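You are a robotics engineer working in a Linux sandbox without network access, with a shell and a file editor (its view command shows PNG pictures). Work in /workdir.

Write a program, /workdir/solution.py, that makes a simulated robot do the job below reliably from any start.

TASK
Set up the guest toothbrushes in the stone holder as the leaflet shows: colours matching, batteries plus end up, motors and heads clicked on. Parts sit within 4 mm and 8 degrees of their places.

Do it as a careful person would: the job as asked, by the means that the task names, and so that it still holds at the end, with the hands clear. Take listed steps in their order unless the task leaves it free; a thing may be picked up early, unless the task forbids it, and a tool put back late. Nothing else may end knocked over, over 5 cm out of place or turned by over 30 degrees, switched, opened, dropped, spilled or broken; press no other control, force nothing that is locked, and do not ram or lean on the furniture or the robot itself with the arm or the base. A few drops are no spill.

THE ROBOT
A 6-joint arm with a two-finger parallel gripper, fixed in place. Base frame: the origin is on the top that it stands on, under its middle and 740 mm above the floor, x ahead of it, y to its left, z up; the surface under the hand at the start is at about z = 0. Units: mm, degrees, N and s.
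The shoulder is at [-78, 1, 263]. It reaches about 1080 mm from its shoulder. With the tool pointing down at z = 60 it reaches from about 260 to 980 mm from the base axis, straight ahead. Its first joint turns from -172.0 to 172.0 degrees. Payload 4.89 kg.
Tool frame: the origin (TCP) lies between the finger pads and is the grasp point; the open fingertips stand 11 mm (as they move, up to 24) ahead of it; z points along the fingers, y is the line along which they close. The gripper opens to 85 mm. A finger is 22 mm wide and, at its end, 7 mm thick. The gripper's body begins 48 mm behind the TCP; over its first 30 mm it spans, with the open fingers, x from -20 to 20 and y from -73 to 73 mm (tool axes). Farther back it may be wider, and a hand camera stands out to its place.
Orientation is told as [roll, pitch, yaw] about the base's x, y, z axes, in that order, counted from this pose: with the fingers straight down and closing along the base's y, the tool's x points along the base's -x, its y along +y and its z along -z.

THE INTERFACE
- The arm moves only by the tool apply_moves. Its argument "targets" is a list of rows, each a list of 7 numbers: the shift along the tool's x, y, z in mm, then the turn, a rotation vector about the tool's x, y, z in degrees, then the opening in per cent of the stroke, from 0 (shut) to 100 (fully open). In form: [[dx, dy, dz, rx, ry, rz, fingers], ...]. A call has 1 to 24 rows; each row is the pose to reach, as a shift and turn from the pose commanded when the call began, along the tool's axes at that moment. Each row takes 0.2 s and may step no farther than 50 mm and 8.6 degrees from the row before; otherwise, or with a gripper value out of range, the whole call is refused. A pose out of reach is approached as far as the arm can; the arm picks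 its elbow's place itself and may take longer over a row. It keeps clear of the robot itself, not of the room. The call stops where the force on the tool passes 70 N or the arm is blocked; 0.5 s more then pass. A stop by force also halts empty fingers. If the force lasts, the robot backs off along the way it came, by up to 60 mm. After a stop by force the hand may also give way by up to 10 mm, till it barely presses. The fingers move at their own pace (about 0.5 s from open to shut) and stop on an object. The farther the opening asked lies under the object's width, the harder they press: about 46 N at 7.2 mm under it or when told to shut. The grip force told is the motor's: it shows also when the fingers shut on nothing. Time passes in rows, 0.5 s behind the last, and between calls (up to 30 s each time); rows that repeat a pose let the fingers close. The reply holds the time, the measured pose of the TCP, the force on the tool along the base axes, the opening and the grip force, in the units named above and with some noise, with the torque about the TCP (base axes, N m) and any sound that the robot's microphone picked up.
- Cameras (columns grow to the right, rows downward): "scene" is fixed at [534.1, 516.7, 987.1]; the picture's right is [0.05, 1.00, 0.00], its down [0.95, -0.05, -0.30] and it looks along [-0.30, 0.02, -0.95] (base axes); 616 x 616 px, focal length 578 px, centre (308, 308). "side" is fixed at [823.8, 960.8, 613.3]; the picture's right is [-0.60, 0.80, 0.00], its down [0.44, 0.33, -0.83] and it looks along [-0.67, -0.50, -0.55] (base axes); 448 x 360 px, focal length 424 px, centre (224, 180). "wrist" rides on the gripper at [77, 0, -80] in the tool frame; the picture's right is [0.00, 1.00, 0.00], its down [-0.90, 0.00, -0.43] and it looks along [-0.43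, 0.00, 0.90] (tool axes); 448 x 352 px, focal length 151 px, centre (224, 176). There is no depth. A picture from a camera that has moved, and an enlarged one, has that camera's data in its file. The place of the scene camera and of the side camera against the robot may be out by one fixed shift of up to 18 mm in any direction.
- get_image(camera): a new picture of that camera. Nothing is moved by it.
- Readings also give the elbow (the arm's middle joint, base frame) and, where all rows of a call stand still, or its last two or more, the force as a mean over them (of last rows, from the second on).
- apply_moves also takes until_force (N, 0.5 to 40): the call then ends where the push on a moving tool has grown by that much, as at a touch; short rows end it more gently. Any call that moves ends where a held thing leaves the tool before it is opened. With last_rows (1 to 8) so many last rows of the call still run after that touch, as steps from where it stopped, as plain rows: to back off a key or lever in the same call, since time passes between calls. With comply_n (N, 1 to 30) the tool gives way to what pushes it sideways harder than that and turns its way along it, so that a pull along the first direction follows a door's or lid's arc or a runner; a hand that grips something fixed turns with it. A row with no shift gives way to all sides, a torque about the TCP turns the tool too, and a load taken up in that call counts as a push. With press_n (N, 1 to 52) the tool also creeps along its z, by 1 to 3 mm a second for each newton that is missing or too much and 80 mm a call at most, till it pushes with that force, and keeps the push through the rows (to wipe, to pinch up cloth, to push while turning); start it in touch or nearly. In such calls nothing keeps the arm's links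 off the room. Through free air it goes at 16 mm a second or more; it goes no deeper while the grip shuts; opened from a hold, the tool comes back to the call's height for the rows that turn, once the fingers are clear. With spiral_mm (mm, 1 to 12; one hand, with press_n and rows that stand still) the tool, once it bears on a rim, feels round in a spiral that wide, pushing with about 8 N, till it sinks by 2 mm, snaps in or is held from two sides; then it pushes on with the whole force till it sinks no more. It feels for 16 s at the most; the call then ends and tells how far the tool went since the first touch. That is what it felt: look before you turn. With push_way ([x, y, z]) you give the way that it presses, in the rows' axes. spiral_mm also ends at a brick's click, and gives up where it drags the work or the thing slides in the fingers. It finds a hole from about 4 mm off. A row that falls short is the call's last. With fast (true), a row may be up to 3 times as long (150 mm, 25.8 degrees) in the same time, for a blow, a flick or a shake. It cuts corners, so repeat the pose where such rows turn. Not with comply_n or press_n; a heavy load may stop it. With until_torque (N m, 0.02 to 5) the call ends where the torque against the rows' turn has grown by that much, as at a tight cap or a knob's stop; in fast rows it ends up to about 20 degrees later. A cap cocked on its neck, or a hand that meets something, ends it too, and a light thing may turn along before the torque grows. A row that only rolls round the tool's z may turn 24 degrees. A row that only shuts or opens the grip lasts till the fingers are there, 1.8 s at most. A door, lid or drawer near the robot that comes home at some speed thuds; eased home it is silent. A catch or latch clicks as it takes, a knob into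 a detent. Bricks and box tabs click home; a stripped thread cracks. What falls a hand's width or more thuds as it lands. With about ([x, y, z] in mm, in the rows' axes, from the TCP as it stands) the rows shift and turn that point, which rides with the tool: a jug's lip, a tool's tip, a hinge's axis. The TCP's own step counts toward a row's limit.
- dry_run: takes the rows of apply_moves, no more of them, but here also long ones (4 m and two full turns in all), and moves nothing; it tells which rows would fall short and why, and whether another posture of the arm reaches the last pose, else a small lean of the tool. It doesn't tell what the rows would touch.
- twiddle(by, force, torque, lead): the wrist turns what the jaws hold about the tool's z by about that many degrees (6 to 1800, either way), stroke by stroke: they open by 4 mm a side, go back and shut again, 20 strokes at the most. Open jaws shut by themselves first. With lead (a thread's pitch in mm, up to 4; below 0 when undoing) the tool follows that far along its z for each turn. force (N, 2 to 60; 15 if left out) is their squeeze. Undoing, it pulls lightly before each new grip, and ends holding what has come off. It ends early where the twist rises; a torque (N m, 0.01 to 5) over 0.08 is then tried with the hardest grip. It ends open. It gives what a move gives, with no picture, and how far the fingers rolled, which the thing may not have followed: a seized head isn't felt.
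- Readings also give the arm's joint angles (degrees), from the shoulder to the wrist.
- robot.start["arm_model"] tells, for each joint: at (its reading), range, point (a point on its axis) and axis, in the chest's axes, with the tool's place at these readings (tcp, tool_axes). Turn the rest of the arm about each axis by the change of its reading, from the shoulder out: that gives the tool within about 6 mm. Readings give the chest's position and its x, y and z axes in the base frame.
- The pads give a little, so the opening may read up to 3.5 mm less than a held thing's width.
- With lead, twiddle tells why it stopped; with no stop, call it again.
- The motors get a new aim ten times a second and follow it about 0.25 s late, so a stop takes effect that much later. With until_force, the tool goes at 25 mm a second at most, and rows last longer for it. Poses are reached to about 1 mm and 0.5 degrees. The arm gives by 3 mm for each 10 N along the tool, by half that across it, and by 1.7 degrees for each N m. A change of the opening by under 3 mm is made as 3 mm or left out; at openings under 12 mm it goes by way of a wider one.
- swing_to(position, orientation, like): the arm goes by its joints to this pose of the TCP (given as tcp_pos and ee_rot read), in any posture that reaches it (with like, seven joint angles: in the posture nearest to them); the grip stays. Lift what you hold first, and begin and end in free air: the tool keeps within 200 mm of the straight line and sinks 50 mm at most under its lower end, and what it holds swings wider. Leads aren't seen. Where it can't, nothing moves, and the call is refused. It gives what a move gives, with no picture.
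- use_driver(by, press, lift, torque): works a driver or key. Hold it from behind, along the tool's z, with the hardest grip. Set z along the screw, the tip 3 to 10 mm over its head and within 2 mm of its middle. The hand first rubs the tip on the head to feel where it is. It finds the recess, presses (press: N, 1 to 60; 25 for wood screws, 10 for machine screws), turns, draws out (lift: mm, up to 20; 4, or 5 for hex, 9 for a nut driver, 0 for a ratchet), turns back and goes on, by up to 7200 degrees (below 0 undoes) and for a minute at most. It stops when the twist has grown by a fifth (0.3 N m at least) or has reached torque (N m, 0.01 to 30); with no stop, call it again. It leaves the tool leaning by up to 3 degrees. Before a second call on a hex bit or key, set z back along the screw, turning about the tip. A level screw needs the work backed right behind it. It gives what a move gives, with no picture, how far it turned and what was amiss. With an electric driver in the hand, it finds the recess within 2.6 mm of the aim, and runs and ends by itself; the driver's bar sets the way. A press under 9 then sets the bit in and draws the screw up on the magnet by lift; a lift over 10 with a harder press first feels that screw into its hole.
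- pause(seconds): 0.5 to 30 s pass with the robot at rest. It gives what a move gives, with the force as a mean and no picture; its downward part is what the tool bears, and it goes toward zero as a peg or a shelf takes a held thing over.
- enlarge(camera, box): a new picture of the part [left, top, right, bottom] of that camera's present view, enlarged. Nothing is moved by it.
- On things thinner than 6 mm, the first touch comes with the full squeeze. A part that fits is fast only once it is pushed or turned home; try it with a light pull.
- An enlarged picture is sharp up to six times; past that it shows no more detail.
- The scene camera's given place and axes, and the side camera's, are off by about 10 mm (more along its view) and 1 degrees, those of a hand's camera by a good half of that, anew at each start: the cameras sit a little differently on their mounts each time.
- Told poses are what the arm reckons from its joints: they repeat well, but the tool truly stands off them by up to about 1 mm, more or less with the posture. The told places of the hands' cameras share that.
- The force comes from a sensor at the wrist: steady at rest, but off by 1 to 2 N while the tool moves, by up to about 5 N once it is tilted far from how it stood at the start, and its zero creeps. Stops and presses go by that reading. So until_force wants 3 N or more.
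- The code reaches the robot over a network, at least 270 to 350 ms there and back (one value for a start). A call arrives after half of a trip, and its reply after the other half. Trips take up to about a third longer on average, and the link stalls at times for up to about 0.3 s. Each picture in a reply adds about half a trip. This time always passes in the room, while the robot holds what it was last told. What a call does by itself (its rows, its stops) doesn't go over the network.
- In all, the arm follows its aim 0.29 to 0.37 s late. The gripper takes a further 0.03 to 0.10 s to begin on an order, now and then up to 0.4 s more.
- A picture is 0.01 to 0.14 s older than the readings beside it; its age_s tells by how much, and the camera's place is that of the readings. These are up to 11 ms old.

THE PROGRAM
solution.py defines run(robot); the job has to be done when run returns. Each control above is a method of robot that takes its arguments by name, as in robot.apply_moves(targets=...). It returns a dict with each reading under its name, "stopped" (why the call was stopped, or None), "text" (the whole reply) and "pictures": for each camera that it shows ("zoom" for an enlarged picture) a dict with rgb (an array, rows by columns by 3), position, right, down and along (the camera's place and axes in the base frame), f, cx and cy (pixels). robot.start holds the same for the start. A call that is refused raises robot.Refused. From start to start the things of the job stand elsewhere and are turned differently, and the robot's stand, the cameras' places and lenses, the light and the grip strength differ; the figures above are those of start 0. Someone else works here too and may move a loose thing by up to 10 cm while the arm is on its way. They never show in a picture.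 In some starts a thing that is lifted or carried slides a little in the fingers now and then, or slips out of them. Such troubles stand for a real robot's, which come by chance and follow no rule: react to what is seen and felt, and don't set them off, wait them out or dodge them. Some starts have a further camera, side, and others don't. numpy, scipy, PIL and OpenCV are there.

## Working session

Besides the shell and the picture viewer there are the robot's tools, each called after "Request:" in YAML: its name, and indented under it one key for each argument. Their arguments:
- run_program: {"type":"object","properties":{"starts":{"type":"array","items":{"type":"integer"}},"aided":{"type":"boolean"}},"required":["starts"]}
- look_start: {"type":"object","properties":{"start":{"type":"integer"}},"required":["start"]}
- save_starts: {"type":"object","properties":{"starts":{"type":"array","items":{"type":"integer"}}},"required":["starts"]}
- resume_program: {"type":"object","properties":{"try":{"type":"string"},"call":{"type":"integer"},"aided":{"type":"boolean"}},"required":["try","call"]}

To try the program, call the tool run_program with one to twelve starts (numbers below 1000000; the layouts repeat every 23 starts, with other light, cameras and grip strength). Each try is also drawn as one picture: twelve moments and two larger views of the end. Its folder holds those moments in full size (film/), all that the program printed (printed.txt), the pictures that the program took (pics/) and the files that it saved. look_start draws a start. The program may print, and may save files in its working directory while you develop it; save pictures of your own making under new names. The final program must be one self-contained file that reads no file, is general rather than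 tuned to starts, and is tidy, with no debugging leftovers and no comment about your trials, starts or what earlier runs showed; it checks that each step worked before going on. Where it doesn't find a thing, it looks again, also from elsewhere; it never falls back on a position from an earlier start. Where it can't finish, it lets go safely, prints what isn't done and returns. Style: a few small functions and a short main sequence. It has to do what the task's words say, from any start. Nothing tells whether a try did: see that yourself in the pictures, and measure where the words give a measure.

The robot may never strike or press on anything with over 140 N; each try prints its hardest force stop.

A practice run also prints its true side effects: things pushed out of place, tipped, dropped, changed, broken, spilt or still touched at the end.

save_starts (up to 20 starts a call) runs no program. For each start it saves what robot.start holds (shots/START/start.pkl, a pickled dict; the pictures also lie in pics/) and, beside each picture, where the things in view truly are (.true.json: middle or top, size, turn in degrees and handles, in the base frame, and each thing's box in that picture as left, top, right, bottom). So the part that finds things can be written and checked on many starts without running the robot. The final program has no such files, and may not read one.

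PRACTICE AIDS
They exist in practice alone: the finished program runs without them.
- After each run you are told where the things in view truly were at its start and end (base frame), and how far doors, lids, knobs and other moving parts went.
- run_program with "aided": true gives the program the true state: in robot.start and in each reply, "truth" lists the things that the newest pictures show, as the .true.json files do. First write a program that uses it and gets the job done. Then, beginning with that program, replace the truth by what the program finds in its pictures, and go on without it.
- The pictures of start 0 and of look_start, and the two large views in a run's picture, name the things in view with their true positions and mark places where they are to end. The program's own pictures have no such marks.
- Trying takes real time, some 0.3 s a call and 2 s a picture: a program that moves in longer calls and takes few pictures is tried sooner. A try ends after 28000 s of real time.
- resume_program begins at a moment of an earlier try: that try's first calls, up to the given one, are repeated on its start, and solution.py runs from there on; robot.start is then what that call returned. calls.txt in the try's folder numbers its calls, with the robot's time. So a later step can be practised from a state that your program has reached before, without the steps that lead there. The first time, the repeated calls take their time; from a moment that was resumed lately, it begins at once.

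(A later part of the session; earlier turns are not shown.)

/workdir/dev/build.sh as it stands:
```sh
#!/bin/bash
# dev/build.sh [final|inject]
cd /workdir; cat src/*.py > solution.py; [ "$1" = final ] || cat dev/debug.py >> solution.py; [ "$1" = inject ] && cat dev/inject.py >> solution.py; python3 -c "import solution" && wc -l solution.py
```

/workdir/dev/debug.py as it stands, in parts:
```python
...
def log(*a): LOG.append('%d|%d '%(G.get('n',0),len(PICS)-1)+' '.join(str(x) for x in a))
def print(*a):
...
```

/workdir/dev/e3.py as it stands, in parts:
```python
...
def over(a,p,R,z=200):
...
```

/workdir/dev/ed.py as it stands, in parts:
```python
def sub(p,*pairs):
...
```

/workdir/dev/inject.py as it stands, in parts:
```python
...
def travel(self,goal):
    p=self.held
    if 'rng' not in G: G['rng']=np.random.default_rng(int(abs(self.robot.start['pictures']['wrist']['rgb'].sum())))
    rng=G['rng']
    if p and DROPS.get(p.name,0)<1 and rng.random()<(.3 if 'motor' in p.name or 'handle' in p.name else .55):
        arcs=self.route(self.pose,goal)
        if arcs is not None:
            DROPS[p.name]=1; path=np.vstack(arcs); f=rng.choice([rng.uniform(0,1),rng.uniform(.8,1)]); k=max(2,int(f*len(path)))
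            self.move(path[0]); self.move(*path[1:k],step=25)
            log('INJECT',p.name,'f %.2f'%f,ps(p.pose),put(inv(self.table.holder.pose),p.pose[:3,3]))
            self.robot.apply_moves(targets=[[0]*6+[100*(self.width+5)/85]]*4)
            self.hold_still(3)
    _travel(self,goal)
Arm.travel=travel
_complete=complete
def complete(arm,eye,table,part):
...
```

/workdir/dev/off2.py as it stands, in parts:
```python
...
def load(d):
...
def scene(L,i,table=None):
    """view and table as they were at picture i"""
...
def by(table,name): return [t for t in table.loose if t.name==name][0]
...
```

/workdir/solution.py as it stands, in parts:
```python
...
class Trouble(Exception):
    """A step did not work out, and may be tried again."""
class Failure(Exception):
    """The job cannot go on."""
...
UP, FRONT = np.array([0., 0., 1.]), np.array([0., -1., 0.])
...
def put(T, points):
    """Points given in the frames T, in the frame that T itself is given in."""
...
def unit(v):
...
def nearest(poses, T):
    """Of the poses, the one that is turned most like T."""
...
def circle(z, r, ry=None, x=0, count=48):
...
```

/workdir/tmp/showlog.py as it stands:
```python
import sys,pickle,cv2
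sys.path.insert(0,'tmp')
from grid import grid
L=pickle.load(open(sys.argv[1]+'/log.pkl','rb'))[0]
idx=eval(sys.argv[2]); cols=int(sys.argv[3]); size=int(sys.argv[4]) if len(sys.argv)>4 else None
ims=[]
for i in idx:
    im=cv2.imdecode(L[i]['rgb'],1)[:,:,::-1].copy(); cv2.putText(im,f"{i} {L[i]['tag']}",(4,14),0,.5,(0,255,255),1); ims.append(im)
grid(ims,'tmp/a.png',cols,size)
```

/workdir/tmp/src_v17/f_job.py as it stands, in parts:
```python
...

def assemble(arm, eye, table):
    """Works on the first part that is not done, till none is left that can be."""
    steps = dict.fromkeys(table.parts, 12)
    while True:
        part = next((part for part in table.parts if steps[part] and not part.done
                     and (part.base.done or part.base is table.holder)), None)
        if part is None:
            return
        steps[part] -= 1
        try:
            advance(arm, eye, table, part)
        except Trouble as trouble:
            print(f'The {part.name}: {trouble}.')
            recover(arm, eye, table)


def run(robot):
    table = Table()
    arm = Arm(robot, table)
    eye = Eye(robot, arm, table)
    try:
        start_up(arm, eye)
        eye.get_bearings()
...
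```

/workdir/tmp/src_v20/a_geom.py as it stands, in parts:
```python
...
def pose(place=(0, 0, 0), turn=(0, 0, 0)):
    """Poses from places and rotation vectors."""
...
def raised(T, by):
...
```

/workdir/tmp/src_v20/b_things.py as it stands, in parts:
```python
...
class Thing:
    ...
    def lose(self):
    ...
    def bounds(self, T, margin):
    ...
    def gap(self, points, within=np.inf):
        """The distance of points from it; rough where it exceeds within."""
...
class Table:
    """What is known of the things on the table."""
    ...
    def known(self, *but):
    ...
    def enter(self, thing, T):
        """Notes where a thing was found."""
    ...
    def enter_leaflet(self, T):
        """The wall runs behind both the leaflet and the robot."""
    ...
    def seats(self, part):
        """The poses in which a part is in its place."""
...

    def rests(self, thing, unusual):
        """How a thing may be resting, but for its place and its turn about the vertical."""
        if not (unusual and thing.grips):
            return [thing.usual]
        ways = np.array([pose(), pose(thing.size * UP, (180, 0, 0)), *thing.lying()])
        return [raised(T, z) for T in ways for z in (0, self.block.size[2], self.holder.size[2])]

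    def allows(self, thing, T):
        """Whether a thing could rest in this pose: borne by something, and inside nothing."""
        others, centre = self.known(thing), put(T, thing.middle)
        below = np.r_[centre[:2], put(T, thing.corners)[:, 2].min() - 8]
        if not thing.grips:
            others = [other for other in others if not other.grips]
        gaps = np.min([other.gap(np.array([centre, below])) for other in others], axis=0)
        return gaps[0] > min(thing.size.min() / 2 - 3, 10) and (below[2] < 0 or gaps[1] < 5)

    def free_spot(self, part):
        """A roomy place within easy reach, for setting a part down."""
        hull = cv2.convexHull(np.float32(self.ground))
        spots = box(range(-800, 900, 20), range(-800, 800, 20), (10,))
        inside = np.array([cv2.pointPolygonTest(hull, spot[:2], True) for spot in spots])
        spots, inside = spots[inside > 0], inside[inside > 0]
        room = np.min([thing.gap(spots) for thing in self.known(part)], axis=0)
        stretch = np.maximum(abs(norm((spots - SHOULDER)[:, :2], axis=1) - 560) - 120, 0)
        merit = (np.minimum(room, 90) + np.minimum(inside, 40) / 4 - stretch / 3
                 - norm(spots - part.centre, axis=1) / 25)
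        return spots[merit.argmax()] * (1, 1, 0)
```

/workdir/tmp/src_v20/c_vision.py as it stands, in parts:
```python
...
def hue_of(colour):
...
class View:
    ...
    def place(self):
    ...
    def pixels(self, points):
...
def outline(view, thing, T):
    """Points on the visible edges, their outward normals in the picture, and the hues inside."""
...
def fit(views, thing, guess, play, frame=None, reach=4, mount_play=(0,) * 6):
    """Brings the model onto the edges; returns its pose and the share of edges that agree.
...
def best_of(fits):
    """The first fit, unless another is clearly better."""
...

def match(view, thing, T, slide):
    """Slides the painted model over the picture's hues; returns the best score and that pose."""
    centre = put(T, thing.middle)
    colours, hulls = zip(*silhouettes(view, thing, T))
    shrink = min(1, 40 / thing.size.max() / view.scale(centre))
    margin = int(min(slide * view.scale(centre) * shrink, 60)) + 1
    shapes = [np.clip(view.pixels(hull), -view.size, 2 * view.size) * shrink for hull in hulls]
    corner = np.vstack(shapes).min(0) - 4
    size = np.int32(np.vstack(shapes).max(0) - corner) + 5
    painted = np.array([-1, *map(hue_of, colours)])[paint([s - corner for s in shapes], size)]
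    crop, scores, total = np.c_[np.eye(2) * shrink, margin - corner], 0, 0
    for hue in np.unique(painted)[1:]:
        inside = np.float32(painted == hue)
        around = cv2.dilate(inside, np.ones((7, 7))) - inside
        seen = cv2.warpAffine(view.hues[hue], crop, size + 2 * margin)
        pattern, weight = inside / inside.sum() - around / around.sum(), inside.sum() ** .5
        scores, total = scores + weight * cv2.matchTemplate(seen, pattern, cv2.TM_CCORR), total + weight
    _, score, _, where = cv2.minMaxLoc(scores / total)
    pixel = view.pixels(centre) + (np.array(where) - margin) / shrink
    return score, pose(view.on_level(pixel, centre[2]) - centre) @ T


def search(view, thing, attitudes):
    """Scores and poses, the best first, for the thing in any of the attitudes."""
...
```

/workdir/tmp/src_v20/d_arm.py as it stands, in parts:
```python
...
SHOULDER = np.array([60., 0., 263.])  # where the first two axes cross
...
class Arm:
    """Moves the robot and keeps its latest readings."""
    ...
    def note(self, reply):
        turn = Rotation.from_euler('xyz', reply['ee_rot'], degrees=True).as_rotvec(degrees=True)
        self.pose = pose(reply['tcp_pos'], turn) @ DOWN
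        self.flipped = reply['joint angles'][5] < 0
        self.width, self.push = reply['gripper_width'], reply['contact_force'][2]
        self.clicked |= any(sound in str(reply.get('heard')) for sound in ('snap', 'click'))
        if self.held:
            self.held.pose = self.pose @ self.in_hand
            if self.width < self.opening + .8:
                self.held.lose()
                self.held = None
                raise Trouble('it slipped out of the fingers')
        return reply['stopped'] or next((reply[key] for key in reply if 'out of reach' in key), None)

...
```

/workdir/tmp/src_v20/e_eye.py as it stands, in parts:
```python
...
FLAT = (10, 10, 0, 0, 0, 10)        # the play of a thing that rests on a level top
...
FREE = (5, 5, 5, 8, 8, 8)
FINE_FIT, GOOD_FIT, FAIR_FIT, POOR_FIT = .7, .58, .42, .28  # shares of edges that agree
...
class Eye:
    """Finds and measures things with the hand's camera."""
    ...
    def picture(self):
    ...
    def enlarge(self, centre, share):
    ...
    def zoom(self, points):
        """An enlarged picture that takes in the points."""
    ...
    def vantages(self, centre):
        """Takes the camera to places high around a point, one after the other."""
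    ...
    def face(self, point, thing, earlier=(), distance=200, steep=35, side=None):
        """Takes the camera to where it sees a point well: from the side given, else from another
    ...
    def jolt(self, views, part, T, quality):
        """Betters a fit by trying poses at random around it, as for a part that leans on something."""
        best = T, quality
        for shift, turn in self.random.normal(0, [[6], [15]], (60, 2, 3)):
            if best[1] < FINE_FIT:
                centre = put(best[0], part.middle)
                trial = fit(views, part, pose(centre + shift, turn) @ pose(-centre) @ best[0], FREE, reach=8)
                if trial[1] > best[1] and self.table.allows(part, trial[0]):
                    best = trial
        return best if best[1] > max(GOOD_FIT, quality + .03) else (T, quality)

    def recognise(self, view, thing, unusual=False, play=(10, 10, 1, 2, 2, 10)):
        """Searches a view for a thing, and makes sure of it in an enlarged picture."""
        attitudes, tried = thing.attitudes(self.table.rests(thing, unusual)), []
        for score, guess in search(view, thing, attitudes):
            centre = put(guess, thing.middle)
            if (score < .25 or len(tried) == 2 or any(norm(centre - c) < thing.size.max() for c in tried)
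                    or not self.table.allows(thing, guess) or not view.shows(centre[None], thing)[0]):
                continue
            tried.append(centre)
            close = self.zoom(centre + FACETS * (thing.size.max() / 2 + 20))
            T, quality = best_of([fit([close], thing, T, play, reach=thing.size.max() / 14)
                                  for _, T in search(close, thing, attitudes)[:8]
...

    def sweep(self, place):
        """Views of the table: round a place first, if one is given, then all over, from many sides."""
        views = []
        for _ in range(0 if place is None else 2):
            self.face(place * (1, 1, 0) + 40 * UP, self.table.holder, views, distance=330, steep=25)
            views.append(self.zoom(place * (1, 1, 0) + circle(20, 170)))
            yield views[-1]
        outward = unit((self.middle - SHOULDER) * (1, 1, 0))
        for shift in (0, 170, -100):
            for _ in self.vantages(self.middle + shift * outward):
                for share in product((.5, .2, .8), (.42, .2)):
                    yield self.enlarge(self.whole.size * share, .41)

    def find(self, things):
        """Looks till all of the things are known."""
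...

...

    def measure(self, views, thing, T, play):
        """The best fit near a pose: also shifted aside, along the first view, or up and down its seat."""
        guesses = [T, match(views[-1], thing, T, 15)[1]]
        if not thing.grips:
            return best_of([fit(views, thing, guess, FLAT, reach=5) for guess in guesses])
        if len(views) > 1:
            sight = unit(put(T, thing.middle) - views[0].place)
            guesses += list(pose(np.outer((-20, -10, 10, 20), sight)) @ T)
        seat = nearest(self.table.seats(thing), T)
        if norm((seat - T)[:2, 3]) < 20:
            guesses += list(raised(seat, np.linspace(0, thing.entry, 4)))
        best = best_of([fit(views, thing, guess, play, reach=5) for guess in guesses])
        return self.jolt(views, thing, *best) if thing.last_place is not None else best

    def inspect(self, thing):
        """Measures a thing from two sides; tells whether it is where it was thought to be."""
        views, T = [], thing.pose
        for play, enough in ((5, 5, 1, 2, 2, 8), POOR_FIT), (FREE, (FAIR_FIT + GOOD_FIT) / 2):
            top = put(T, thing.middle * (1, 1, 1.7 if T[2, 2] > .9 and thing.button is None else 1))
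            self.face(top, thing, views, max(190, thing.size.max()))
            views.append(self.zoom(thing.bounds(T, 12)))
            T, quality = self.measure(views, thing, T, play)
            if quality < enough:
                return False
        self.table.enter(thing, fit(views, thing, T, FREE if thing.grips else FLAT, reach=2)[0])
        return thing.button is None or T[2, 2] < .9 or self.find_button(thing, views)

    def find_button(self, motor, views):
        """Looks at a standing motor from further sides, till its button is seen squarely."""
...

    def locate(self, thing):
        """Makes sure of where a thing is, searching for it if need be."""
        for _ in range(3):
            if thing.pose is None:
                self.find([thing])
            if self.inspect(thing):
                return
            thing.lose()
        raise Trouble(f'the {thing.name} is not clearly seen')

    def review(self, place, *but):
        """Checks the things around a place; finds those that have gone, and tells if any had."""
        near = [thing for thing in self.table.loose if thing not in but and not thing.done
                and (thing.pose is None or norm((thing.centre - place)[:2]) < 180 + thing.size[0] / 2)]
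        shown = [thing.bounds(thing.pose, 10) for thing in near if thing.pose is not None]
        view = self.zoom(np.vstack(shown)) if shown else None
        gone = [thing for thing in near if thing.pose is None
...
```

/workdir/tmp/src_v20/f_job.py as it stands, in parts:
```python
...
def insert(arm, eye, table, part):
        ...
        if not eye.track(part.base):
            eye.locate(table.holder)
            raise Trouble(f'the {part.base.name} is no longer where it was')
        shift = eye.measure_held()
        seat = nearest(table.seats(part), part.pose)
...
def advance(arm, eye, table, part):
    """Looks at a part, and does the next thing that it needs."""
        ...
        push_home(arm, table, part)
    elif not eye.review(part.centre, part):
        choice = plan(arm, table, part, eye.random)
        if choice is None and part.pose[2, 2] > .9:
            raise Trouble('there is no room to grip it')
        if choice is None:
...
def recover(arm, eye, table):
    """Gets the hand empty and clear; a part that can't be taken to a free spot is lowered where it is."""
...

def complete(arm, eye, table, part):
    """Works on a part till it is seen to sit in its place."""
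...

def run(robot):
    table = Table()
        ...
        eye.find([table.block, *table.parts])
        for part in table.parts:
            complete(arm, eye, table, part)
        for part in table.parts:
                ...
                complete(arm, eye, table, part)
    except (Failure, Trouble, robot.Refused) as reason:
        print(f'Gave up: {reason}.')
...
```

```bash
cd /workdir; cat > tmp/drops.py <<'E'
import sys,glob,re
for f in [f for p in sys.argv[1:] for f in sorted(glob.glob(f'runs/{p}*/log.txt'))]:
    L=open(f).read().split('\n'); print(f)
    for i,l in enumerate(L):
        m=re.search('PRINT The (.*): it slipped',l)
        if not m: continue
        n=m[1]; out=[]; inj=[x for x in L[i-4:i] if 'INJECT' in x]
        for x in L[i+1:]:
            if re.search('PLAN|INJECT|slipped',x) and (n not in x or 'slipped' in x or 'INJECT' in x): break
            if m:=re.search('inspect '+n+r' (\w+) \(\S+ \S+ (\S+) \| tilt (\S+).*q(\S+)',x): out.append('%s(z%.0f t%.0f q%s)'%('I' if m[1]=='True' else 'i',float(m[2]),float(m[3]),m[4][2:]))
            elif m:=re.search('recognise '+n+r' (None)?',x): out.append('r' if m[1] else 'R')
            elif m:=re.search('PLAN '+n+r' h (\d+) lean (\d+) room (\S+)',x): out.append('P(%s,%s,%s)'%(m[1],m[2],m[3]))
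            elif 'SHOVE' in x: out.append('SHOVE')
            elif 'PRINT' in x: out.append('['+x.split('PRINT ')[1].replace(n,'')[:45]+']')
            if 'Gave up' in x: break
        print(' ',l.split()[0],n[:13],inj and inj[0][inj[0].index('['):],re.sub(r'(r ){4,}',lambda m:'r*%d '%(len(m[0])/2),' '.join(out))[:420])
E
python3 tmp/drops.py 021
```

```text
runs/021_start0/log.txt
  258|90 battery for t [23.  -9.3 91.2] R I(z45 t89 q51) P(45,40,3.0) I(z38 t0 q70)
  404|124 teal motor [-83.9   5.  111.9] r r R i(z128 t154 q24) r*18 [Gave up not found: ]
  608|235 orange motor [] R I(z14 t91 q84) P(20,40,20.0) I(z0 t0 q84) P(45,0,20.0) I(z66 t0 q64)
  769|270 toothpaste [93.4 31.2 65.9] r*13 [Gave up not found: ]
  909|356 cup [79.1 -8.7 74.6] r r r R i(z45 t93 q47) R I(z62 t88 q76) P(62,40,16.4) I(z22 t0 q95) [Not done: teal motor, teal head, toothpaste]
runs/021_start13/log.txt
  338|102 teal motor [ 22.2 -87.5  66.6] R I(z15 t91 q87) P(20,50,6.8) I(z0 t0 q84) P(45,0,20.0) I(z66 t0 q73)
  496|138 orange motor [-28.9 -63.6  71.9] R I(z52 t91 q85) P(20,50,14.1) I(z0 t0 q83) P(45,0,20.0) I(z66 t0 q73)
  622|165 teal head [231.3  74.   45.1] R I(z20 t0 q89) P(63,0,20.0) I(z140 t0 q91)
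  702|182 orange head [246.7  65.1  44.7] R I(z20 t0 q89) P(63,0,20.0) I(z140 t0 q83)
  784|199 toothpaste [] R I(z0 t0 q87) P(73,20,20.0)
  814|206 toothpaste [] R I(z0 t0 q96) P(73,20,20.0) I(z22 t0 q86)
runs/021_start5/log.txt
  205|69 battery for t [ -8.3 120.9  67.9] R I(z7 t90 q68) P(45,60,15.3) I(z38 t3 q72)
  407|110 orange motor [-40.9 -19.6 101.5] R I(z15 t91 q86) P(20,60,20.0) I(z0 t0 q80) P(45,0,20.0) I(z66 t0 q75)
  539|138 teal head [-68.4 105.2 103.7] R I(z0 t0 q77) P(63,0,20.0) I(z140 t0 q88)
  623|154 orange head [-51.4 206.2  61.5] R I(z20 t0 q91) P(63,0,20.0) I(z140 t0 q90)
```

```bash
cd /workdir && sed -n '/INJECT teal motor/,/Gave up/p' runs/021_start0/log.txt | cut -c1-150 | head -12; sed -n '/INJECT tooth/,/Gave up/p' runs/021_start0/log.txt | cut -c1-150; python3 - <<'E'
import pickle
L=pickle.load(open('runs/021_start0/log.pkl','rb'))[0]
for i,n in ((125,'motor'),(271,'paste'),(300,'paste')): print([t for t in L[i]['truth'] if n in t['name']])
E
python3 tmp/showlog.py runs/021_start0 "[125,126,128,129,271,272,273,274]" 4 400
```

```text
402|124 INJECT teal motor f 0.97 (201.7 433.4 111.9 | tilt 0.0 yaw 74.3) [-83.9   5.  111.9]
404|124 PRINT The teal motor: it slipped out of the fingers.
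409|126 recognise teal motor None 0.69 
417|129 recognise teal motor None 0.41 
422|134 recognise teal motor (245.1 440.3 127.9 | tilt 154.2 yaw -154.5) 0.58 err [ 45.7  -1.3 -24.7] yaw 39.0 tilt 35
428|136 inspect teal motor False (245.1 440.3 127.9 | tilt 154.2 yaw -154.5) q0.24 err [ 45.7  -1.3 -24.7] yaw 39.0 tilt 35
432|138 recognise teal motor None 0 
436|140 recognise teal motor None 0.11 
440|142 recognise teal motor None 0.42 
446|148 recognise teal motor None 0.49 
452|152 recognise teal motor None 0 
460|158 recognise teal motor None 0 
767|270 INJECT toothpaste f 0.82 (195.6 612.6 65.9 | tilt 10.0 yaw -62.6) [93.4 31.2 65.9]
769|270 PRINT The toothpaste: it slipped out of the fingers.
774|272 recognise toothpaste None 0.19 
778|274 recognise toothpaste None 0.5 
782|276 recognise toothpaste None 0.36 
791|283 recognise toothpaste None 0.35 
808|296 recognise toothpaste None 0.34 
818|303 recognise toothpaste None 0.36 
827|310 recognise toothpaste None 0.22 
832|315 recognise toothpaste None 0.22 
837|318 recognise toothpaste None 0.22 
846|325 recognise toothpaste None 0.2 
856|332 recognise toothpaste None 0.25 
865|339 recognise toothpaste None 0 
875|346 recognise toothpaste None 0.28 
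880|351 PRINT Gave up not found: toothpaste
[{'name': 'brush motor', 'centre': [180.0, 442.0, 112.0], 'size': [28.0, 28.0, 90.0], 'yaw': 39.0, 'tilt': 35, 'foot_top_z': [65.0, 160.0]}, {'name': 'brush motor', 'centre': [115.0, 339.0, 14.0], 'size': [28.0, 28.0, 90.0], 'yaw': -91.0, 'tilt': 91, 'foot_top_z': [-1.0, 28.0]}]
[{'name': 'travel toothpaste', 'centre': [202.0, 674.0, 241.0], 'size': [33.0, 25.0, 97.0], 'yaw': -39.0, 'tilt': 4, 'foot_top_z': [192.0, 291.0]}]
[{'name': 'travel toothpaste', 'centre': [321.0, 510.0, 326.0], 'size': [33.0, 25.0, 97.0], 'yaw': 168.0, 'tilt': 2, 'foot_top_z': [277.0, 375.0]}]
```

View /workdir/tmp/a.png

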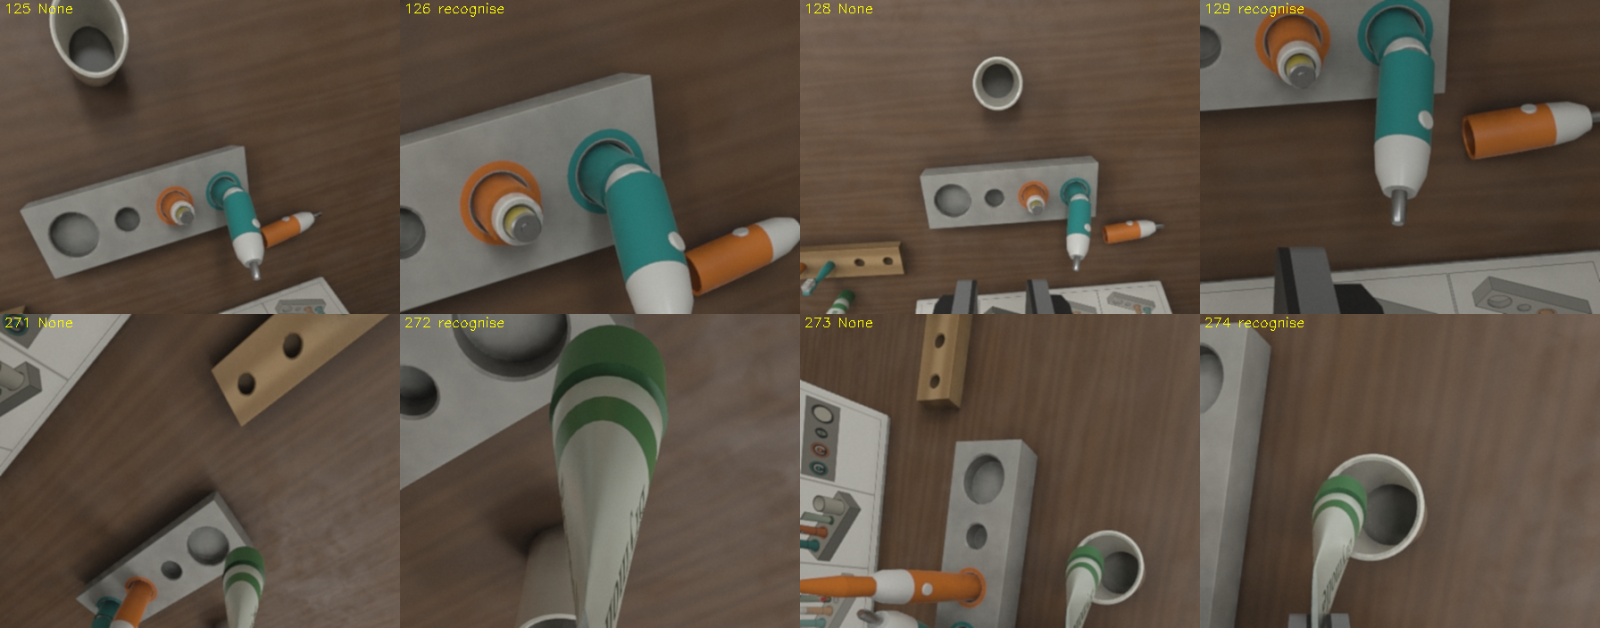

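```bash
cd /workdir && python3 - <<'E'
import pickle,glob
C=pickle.load(open('runs/021_start0/log.pkl','rb'))[1]
print([(c[2].get('gripper_width'),c[2].get('grip_force')) for c in C[765:782] if 'grip_force' in c[2]])
for f in glob.glob('runs/0[12][0-9]_*/log.pkl'):
    if f<'runs/016': continue
    C=pickle.load(open(f,'rb'))[1]
    for i,c in enumerate(C):
        if 'left the tool' in str(c[2].get('stopped')): print(f[5:16],[(c[2].get('gripper_width'),c[2].get('grip_force')) for c in C[i-1:i+3] if 'grip_force' in c[2]])
E
cat >> src/c_vision.py <<'E'
def colours_agree(views, thing, T):
    """The share of a thing's edges that have the right hue inside, for the hue that does worst."""
    hues, seen = [], []
    for view in views:
        points, normals, inside = outline(view, thing, T)
        x, y = np.int32(view.pixels(points) - 3 * normals + .5).T
        hues, seen = np.r_[hues, inside], np.r_[seen, view.hues[inside, y, x]]
    return min((seen[hues == hue].mean() for hue in set(hues) if np.mean(hues == hue) > .15), default=0)


E
cat > tmp/t4.py <<'E'
exec(open('dev/off2.py').read())
D={}
for d in sorted(glob.glob('runs/020_*')+glob.glob('runs/017_start[0781]*')):
    L=load(d)
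    for i,l in enumerate(L[:-1]):
        if l['tag'] in('inspect','measure') and len(l['fits']) and L[i-1]['tag']=='inspect' and L[i-1]['fits'][-1][0]==l['fits'][-1][0]:
            n,T,q=l['fits'][-1]
            if q<.5: continue
            v,tb=scene(L,i); v0,_=scene(L,i-1,tb); p=by(tb,n)
            if not p.grips: continue
            D.setdefault((n.split()[0] if n[0]=='b' else n.split()[-1],bool(abs(T[2,3]-p.seat[2])<4)),[]).append(colours_agree([v0,v],p,T))
            if abs(T[2,3]-p.seat[2])<4:
                p.pose=T
                for c in tb.parts:
                    if c.base is p and c.pose is not None and c.pose[2,3]<30:
                        s=tb.seats(c)[0]; T2,q2=best_of([fit([v0,v],c,g,FREE,reach=5) for g in raised(s,np.linspace(0,c.entry,4))])
                        D.setdefault(('absent q '+c.name.split()[-1],0),[]).append(q2); D.setdefault(('absent c '+c.name.split()[-1],0),[]).append(colours_agree([v0,v],c,T2))
for k in sorted(D): print(k,len(D[k]),np.percentile(D[k],[0,10,50,90,100]))
E
python3 tmp/t4.py
```

```text
[(10.9, 26.5), (10.9, 26.7), (15.7, 0.1), (4.5, 1.5), (4.5, 1.6), (4.5, 2.1), (4.5, 1.9), (4.5, 2.0), (4.5, 1.2), (3.9, 1.3), (3.9, 1.9)]
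016_start8/ [(27.5, 37.4), (17.5, 0.1), (17.5, 0.1), (17.5, 0.0)]
019_start18 [(52.7, 17.9), (49.6, 0.0), (49.6, 0.0), (49.6, 0.1)]
017_start0/ [(28.0, 38.0), (18.5, 0.1), (18.5, 0.1), (18.5, 0.0)]
017_start0/ [(52.9, 17.9), (49.6, 0.0), (49.6, 0.0), (49.6, 0.1)]
017_start15 [(27.6, 41.3), (17.9, 0.1), (17.9, 0.1), (17.9, 0.1)]
017_start15 [(27.6, 41.3), (17.9, 0.0), (17.9, 0.1), (17.9, 0.0)]
017_start18 [(13.9, 33.9), (3.1, 0.1), (3.1, 0.1), (3.1, 0.1)]
017_start18 [(27.5, 31.5), (18.0, 0.1), (18.0, 0.1), (18.0, 0.0)]
020_start12 [(28.1, 44.7), (17.5, 0.0), (17.5, 0.1), (17.5, 0.0)]
016_start11 [(27.5, 40.4), (18.4, 0.1), (18.4, 0.0), (18.4, 0.0)]
017_start12 [(27.6, 43.5), (17.5, 0.1), (17.5, 0.0), (17.5, 0.0)]
021_start13 [(3.3, 0.0), (5.6, 0.1), (5.6, 0.1), (5.6, 0.2)]
021_start13 [(10.9, 27.1), (5.9, 0.1), (5.9, 0.1), (5.9, 0.1)]
017_start8/ [(14.0, 37.7), (3.2, 0.1), (3.2, 0.0), (3.2, 0.1)]
021_start0/ [(27.7, 38.0), (18.5, 0.1), (18.5, 0.1), (18.5, 0.0)]
020_start16 [(27.7, 39.5), (17.6, 0.0), (17.6, 0.1), (17.6, 0.1)]Traceback (most recent call last):
  File "/workdir/tmp/t4.py", line 6, in <module>
    if l['tag'] in('inspect','measure') and len(l['fits']) and L[i-1]['tag']=='inspect' and L[i-1]['fits'][-1][0]==l['fits'][-1][0]:
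                                                                                            ~~~~~~~~~~~~~~^^^^
IndexError: list index out of range
```

```bash
cd /workdir && sed -i "s/and L\[i-1\]\['tag'\]=='inspect' and/and L[i-1]['tag']=='inspect' and L[i-1]['fits'] and/" tmp/t4.py && timeout 560 python3 tmp/t4.py
```

```text
('absent c handle', 0) 34 [0.   0.   0.   0.7  0.74]
('absent c head', 0) 53 [0.   0.   0.   0.01 0.1 ]
('absent c motor', 0) 34 [0.08 0.18 0.31 0.45 0.51]
('absent q handle', 0) 34 [0.28 0.3  0.36 0.41 0.47]
('absent q head', 0) 53 [0.07 0.09 0.11 0.14 0.2 ]
('absent q motor', 0) 34 [0.18 0.22 0.25 0.3  0.33]
('battery', False) 45 [0.17 0.27 0.73 0.85 0.92]
('battery', True) 32 [0.36 0.4  0.51 0.61 0.62]
('cup', False) 16 [0.75 0.77 0.81 0.83 0.85]
('cup', True) 9 [0.87 0.93 0.97 0.98 0.98]
('handle', False) 33 [0.49 0.54 0.77 0.84 0.85]
('handle', True) 34 [0.53 0.58 0.73 0.85 0.86]
('head', False) 31 [0.68 0.74 0.83 0.94 0.98]
('head', True) 48 [0.81 0.88 0.95 0.98 0.98]
('motor', False) 126 [0.68 0.77 0.83 0.91 0.98]
('motor', True) 82 [0.69 0.8  0.9  0.95 0.97]
('toothpaste', False) 17 [0.82 0.84 0.91 0.94 0.95]
('toothpaste', True) 16 [0.65 0.67 0.72 0.79 0.81]
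```

```bash
cd /workdir && cat > tmp/e.py <<'E'
exec(open('dev/ed.py').read())
sub('src/c_vision.py',(("def colours_agree",None),''),
("def match(view",'''def colours_agree(views, thing, T):
    """Whether the right hues lie inside a thing's edges; white tells little where it has others."""
    seen, plain = [], hue_of(thing.pieces[0][0]) == hue_of('white')
    for view in views:
        points, normals, hues = outline(view, thing, T)
        x, y = np.int32(view.pixels(points) - 3 * normals + .5).T
        seen += list(view.hues[hues, y, x][plain | (hues != hue_of('white'))])
    return np.mean(seen or 0) > .15


def match(view'''))
sub('src/b_things.py',
(("    def allows(","    def free_spot"),'''    def has_room(self, thing, T):
        """Whether a thing in this pose would be inside nothing else."""
        others = [other for other in self.known(thing) if thing.grips or not other.grips]
        centre, least = put(T, thing.middle), min(thing.size.min() / 2 - 3, 10)
        return centre[2] > least and all(other.gap(centre[None])[0] > least for other in others)

    def allows(self, thing, T):
        """Whether a thing could rest in this pose, borne by something under its middle."""
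        below = np.r_[put(T, thing.middle)[:2], put(T, thing.corners)[:, 2].min() - 8]
        borne = below[2] < 0 or any(other.gap(below[None])[0] < 5 for other in self.known(thing))
        return borne and self.has_room(thing, T)

'''),
("""    def rests(self""",'''    def over_seat(self, thing, place):
        return bool(thing.grips) and norm(place[:2] - self.seats(thing)[0, :2, 3]) < 35

    def rests(self'''))
sub('src/d_arm.py',("if self.width < self.opening + .8:","if reply['grip_force'] < .7 or self.width < 2:"))
sub('src/e_eye.py',
("self.table.allows(part, trial[0])","self.table.has_room(part, trial[0])"),
("(thing.size.max() / 2 + 20))","(thing.size.max() / 2 + (30 if unusual else 20)))"),
(("    def sweep(","    def find("),'''    def sweep(self, place):
        """Views of the table from many sides: by turns round a place, if one is given, and all over."""
        views, outward = [], unit((self.middle - SHOULDER) * (1, 1, 0))
        for shift in (0, 170, -100):
            for radius in () if place is None else (170, 170, 110):
                self.face(place * (1, 1, 0) + 40 * UP, self.table.holder, views[-2:], 2 * radius, 25)
                views.append(self.zoom(place * (1, 1, 0) + circle(20, radius)))
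                yield views[-1]
            for _ in self.vantages(self.middle + shift * outward):
                for share in product((.5, .2, .8), (.42, .2)):
                    yield self.enlarge(self.whole.size * share, .41)

'''),
(("    def measure(","    def find_button"),'''    def measure(self, views, thing, T, play):
        """The best fit near a pose: also shifted aside or along the first view, or part way in its seat."""
        guesses, strayed = [T, match(views[-1], thing, T, 15)[1]], thing.last_place is not None
        if not thing.grips:
            return best_of([fit(views, thing, guess, FLAT, reach=5) for guess in guesses])
        if len(views) > 1:
            sight = unit(put(T, thing.middle) - views[0].place)
            guesses += list(pose(np.outer((-20, -10, 10, 20), sight)) @ T)
        if self.table.over_seat(thing, put(T, thing.middle)):
            guesses += list(raised(nearest(self.table.seats(thing), T), np.linspace(0, thing.entry, 4)))
            guesses += list(guesses[-1] @ pose(turn=circle(0, 25, count=12))) * strayed
        best = best_of([fit(views, thing, guess, play, reach=5) for guess in guesses])
        return self.jolt(views, thing, *best) if strayed else best

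    def inspect(self, thing):
        """Measures a thing from two sides; tells whether it is where it was thought to be."""
        views, T = [], thing.pose
        for play, enough in ((5, 5, 1, 2, 2, 8), POOR_FIT), (FREE, (FAIR_FIT + GOOD_FIT) / 2):
            top = put(T, thing.middle * (1, 1, 1.7 if T[2, 2] > .9 and thing.button is None else 1))
            self.face(top, thing, views, max(190, thing.size.max()))
            views.append(self.zoom(thing.bounds(T, 10 if thing.last_place is None else 20)))
            T, quality = self.measure(views, thing, T, play)
            if quality < enough or not colours_agree(views, thing, T):
                return False
        self.table.enter(thing, fit(views, thing, T, FREE if thing.grips else FLAT, reach=2)[0])
        return thing.button is None or T[2, 2] < .9 or self.find_button(thing, views)

'''),
(("    def locate(","    def review"),'''    def locate(self, thing):
        """Makes sure of where a thing is, searching for it if need be."""
        if thing.pose is None and self.table.over_seat(thing, thing.last_place):
            thing.pose = self.table.seats(thing)[0]
        if thing.pose is not None:
            if self.inspect(thing) or self.inspect(thing):
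                return
            thing.lose()
        for _ in range(3):
            self.find([thing])
            if self.inspect(thing):
                return
            thing.pose = None
        raise Trouble(f'the {thing.name} is not clearly seen')

'''))
sub('src/f_job.py',
("""            eye.locate(table.holder)
""","""            eye.locate(table.holder)
            part.base.done = False
"""),
("""    elif not eye.review(part.centre, part):
""","""    elif not eye.review(part.centre, part):
        for other in table.parts:
            other.done &= other.base is not part
"""),
(("def complete(","def run("),'''def assemble(arm, eye, table):
    """Works on the first part that is not yet seen to sit in its place, till there is none."""
    steps = dict.fromkeys(table.parts, 20)
    while part := next((part for part in table.parts if not part.done), None):
        steps[part] -= 1
        if steps[part] < 0:
            raise Failure(f'the {part.name} could not be put in its place')
        try:
            advance(arm, eye, table, part)
        except Trouble as trouble:
            print(f'The {part.name}: {trouble}.')
            recover(arm, eye, table)


def check_over(arm, eye, table):
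    """Goes once more through the parts that later steps may have turned."""
    for part in table.parts:
        part.done = not part.symmetry
    assemble(arm, eye, table)


'''),
(("        for part in table.parts:\n            complete(","    except (Failure, Trouble, robot"),"        assemble(arm, eye, table)\n        check_over(arm, eye, table)\n"))
sub('dev/inject.py',(("_complete=complete",None),'''_assemble=assemble
def assemble(arm,eye,table):
    while True:
        try: return _assemble(arm,eye,table)
        except Failure as f:
            print('Gave up '+str(f)); recover(arm,eye,table); part=next(p for p in table.parts if not p.done)
            table.parts=[p for p in table.parts if part not in (p,p.base,p.base.base)]; table.loose=[p for p in table.loose if p.pose is not None]
'''),("rng.uniform(.8,1)]); k=max(2,int(f*len(path)))","rng.uniform(.75,1.05),rng.uniform(.1,.5)]); k=max(2,int(f*len(path)))"),("(self.width+5)/85]]*4","(self.width+9)/85]]*4"),("(.3 if 'motor' in p.name or 'handle' in p.name else .55)","(.45 if 'motor' in p.name or 'handle' in p.name else .7)"))
E
python3 tmp/e.py; cat > dev/resume.py <<'E'

# ---- resume with the knowledge of an earlier run
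def _resume(robot):
    table = Table(); arm = Arm(robot, table)
    eye=Eye.__new__(Eye); eye.robot,eye.arm,eye.table=robot,arm,table; G['eye']=eye
    eye.mount,eye.stone,eye.random,eye.middle=np.array(R['mount']),np.array(R['stone']),np.random.default_rng(1),np.array(R['middle'])
    arm.opening=arm.width; eye.whole=eye.picture(); eye.lens=inv(arm.pose)@eye.whole.told
    table.enter_leaflet(np.array(R['poses']['leaflet'])); table.ground=R['ground']
    for t in table.loose:
        t.pose=np.array(R['poses'][t.name]) if t.name in R['poses'] else None
        if t.pose is None: t.last_place=arm.pose[:3,3].copy()
        elif t.grips: t.done=norm((table.seats(t)[0]-t.pose)[:3,3])<4 if t.base.pose is not None else False
    table.parts=[p for p in table.parts if p.done or p.pose is None]
    try: recover(arm,eye,table); assemble(arm,eye,table); print('complete')
    except Failure as f: print('Gave up '+str(f))
_run=_resume
E
cat > dev/mkresume.py <<'E'
# RUN PIC: solution that resumes with the state at that picture (the first after a slip)
import sys,pickle,os,numpy as np
L=pickle.load(open(sys.argv[1]+'/log.pkl','rb'))[0]; i=int(sys.argv[2]); l=L[i]
g=sorted({tuple(np.round(T[:2,3],-1).tolist()) for m in L[:i+1] if not m['held'] for n,T in m['poses'].items() if 'leaflet' not in n and 'foot' not in n})
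R=dict(mount=l['mount'].tolist(),stone=l['stone'].tolist(),middle=[*np.mean([m['tool'][:2,3] for m in L[:9] if m['f']<160],0).tolist(),0],poses={k:v.tolist() for k,v in l['poses'].items()},ground=g)
os.system('dev/build.sh'); open('solution.py','a').write('R=%r\n'%R+open('dev/resume.py').read())
E
python3 dev/mkresume.py runs/021_start0 125; sed -n '403,406p' runs/021_start0/calls.txt | cut -c1-150
```

```text
1475 solution.py
403 657.8 s apply_moves
404 659.6 s apply_moves
405 661.0 s apply_moves
406 663.1 s apply_moves
```

Request:
resume_program:
  try: "021_start0"
  call: 404
  aided: true

```text
start 0: the program ran to its end; ended at 790 s after 88 calls; force stops 0; side effects: none; picture: runs/022_start0/film.png
truly, at the start (base frame, mm): stone holder middle [216.0, 516.0, 19.0], turned 83.0 degrees; brush handle middle [162.0, 319.0, 34.0], turned -5.0 degrees; battery middle [75.0, 515.0, 25.0], turned 2.0 degrees; brush handle middle [84.0, 162.0, 34.0], turned -30.0 degrees; battery middle [249.0, 854.0, 25.0], turned 68.0 degrees; travel toothpaste middle [76.0, 830.0, 49.0], turned 73.0 degrees; rinsing cup middle [365.0, 505.0, 38.0], turned -90.0 degrees; brush motor middle [94.0, 591.0, 14.0], turned 92.0 degrees; brush head middle [154.0, 818.0, 58.0], turned 82.0 degrees; brush motor middle [115.0, 339.0, 14.0], turned -91.0 degrees; brush head middle [161.0, 864.0, 58.0], turned 82.0 degrees; leaflet middle [-73.0, 513.0, 133.0], turned 84.0 degrees; peg block middle [149.0, 796.0, 16.0], turned 82.0 degrees
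truly, at the end (base frame, mm): stone holder middle [216.0, 516.0, 19.0], turned 83.0 degrees; brush handle middle [206.0, 427.0, 42.0], turned 3.0 degrees; battery middle [206.0, 427.0, 63.0], turned -37.0 degrees; brush handle middle [213.0, 485.0, 42.0], turned -19.0 degrees; battery middle [212.0, 485.0, 63.0], turned -52.0 degrees; travel toothpaste middle [76.0, 830.0, 49.0], turned 73.0 degrees; rinsing cup middle [365.0, 505.0, 38.0], turned -90.0 degrees; brush motor middle [206.0, 427.0, 111.0], turned 83.0 degrees; brush head middle [154.0, 818.0, 58.0], turned 82.0 degrees; brush motor middle [115.0, 339.0, 14.0], turned -91.0 degrees; brush head middle [161.0, 864.0, 58.0], turned 82.0 degrees; leaflet middle [-73.0, 513.0, 133.0], turned 84.0 degrees; peg block middle [149.0, 796.0, 16.0], turned 82.0 degrees
complete
```

```bash
cd /workdir; cut -c1-150 runs/022_start0/log.txt | head -12; dev/build.sh inject
```

```text
9|2 inspect teal motor True (202.9 429.2 75.4 | tilt 35.2 yaw 59.1) q0.72 err [ 0.5 -0.5  0.4] yaw 39.0 tilt 35
11|3 PLAN teal motor h 45 lean 20 room 19.5 20.0 goal (100.0 520.0 0.0 | tilt 0.0 yaw 90.0)
15|4  track teal motor (202.9 429.0 75.4 | tilt 35.2 yaw 58.8) q0.75 err [ 0.6 -0.6  0.4] yaw 39.0 tilt 35
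17|5  track teal motor (202.9 429.0 75.4 | tilt 35.2 yaw 58.7) q0.75 err [ 0.6 -0.5  0.4] yaw 39.0 tilt 35
25|5  took 27.2 36.4 [15.2  0.1 55.3] [-19.6  -0.1 -53.8]
29|7  held shift 0.8 [16.   0.  55.7] [-19.9   0.2 -53.7] 27.2 [69, 44, 30] 70 err [0.5 0.  0.2] yaw 66.0 tilt 0
31|7  stop stopped in row 6: touch pos None [104.6, 521.4, 57.5] [-0.2, 0.5, 0.2] 27.2
31|7  let go (100.4 520.0 -0.3 | tilt 0.0 yaw 89.8) [-0.2, 0.5, 0.2]
44|10 inspect teal motor True (99.9 520.3 0.0 | tilt 0.0 yaw 67.4) q0.84 err [0.3 0.1 0. ] yaw 66.0 tilt 0
46|11 PLAN teal motor h 45 lean 0 room 20.0 20.0 goal (205.8 427.4 66.0 | tilt 0.0 yaw 83.5)
50|12  track teal motor (99.6 520.0 0.0 | tilt 0.0 yaw 67.3) q0.77 err [-0.  -0.2  0. ] yaw 66.0 tilt 0
52|13  track teal motor (99.8 520.2 0.0 | tilt 0.0 yaw 67.1) q0.78 err [0.2 0.1 0. ] yaw 66.0 tilt 0
1499 solution.py
```

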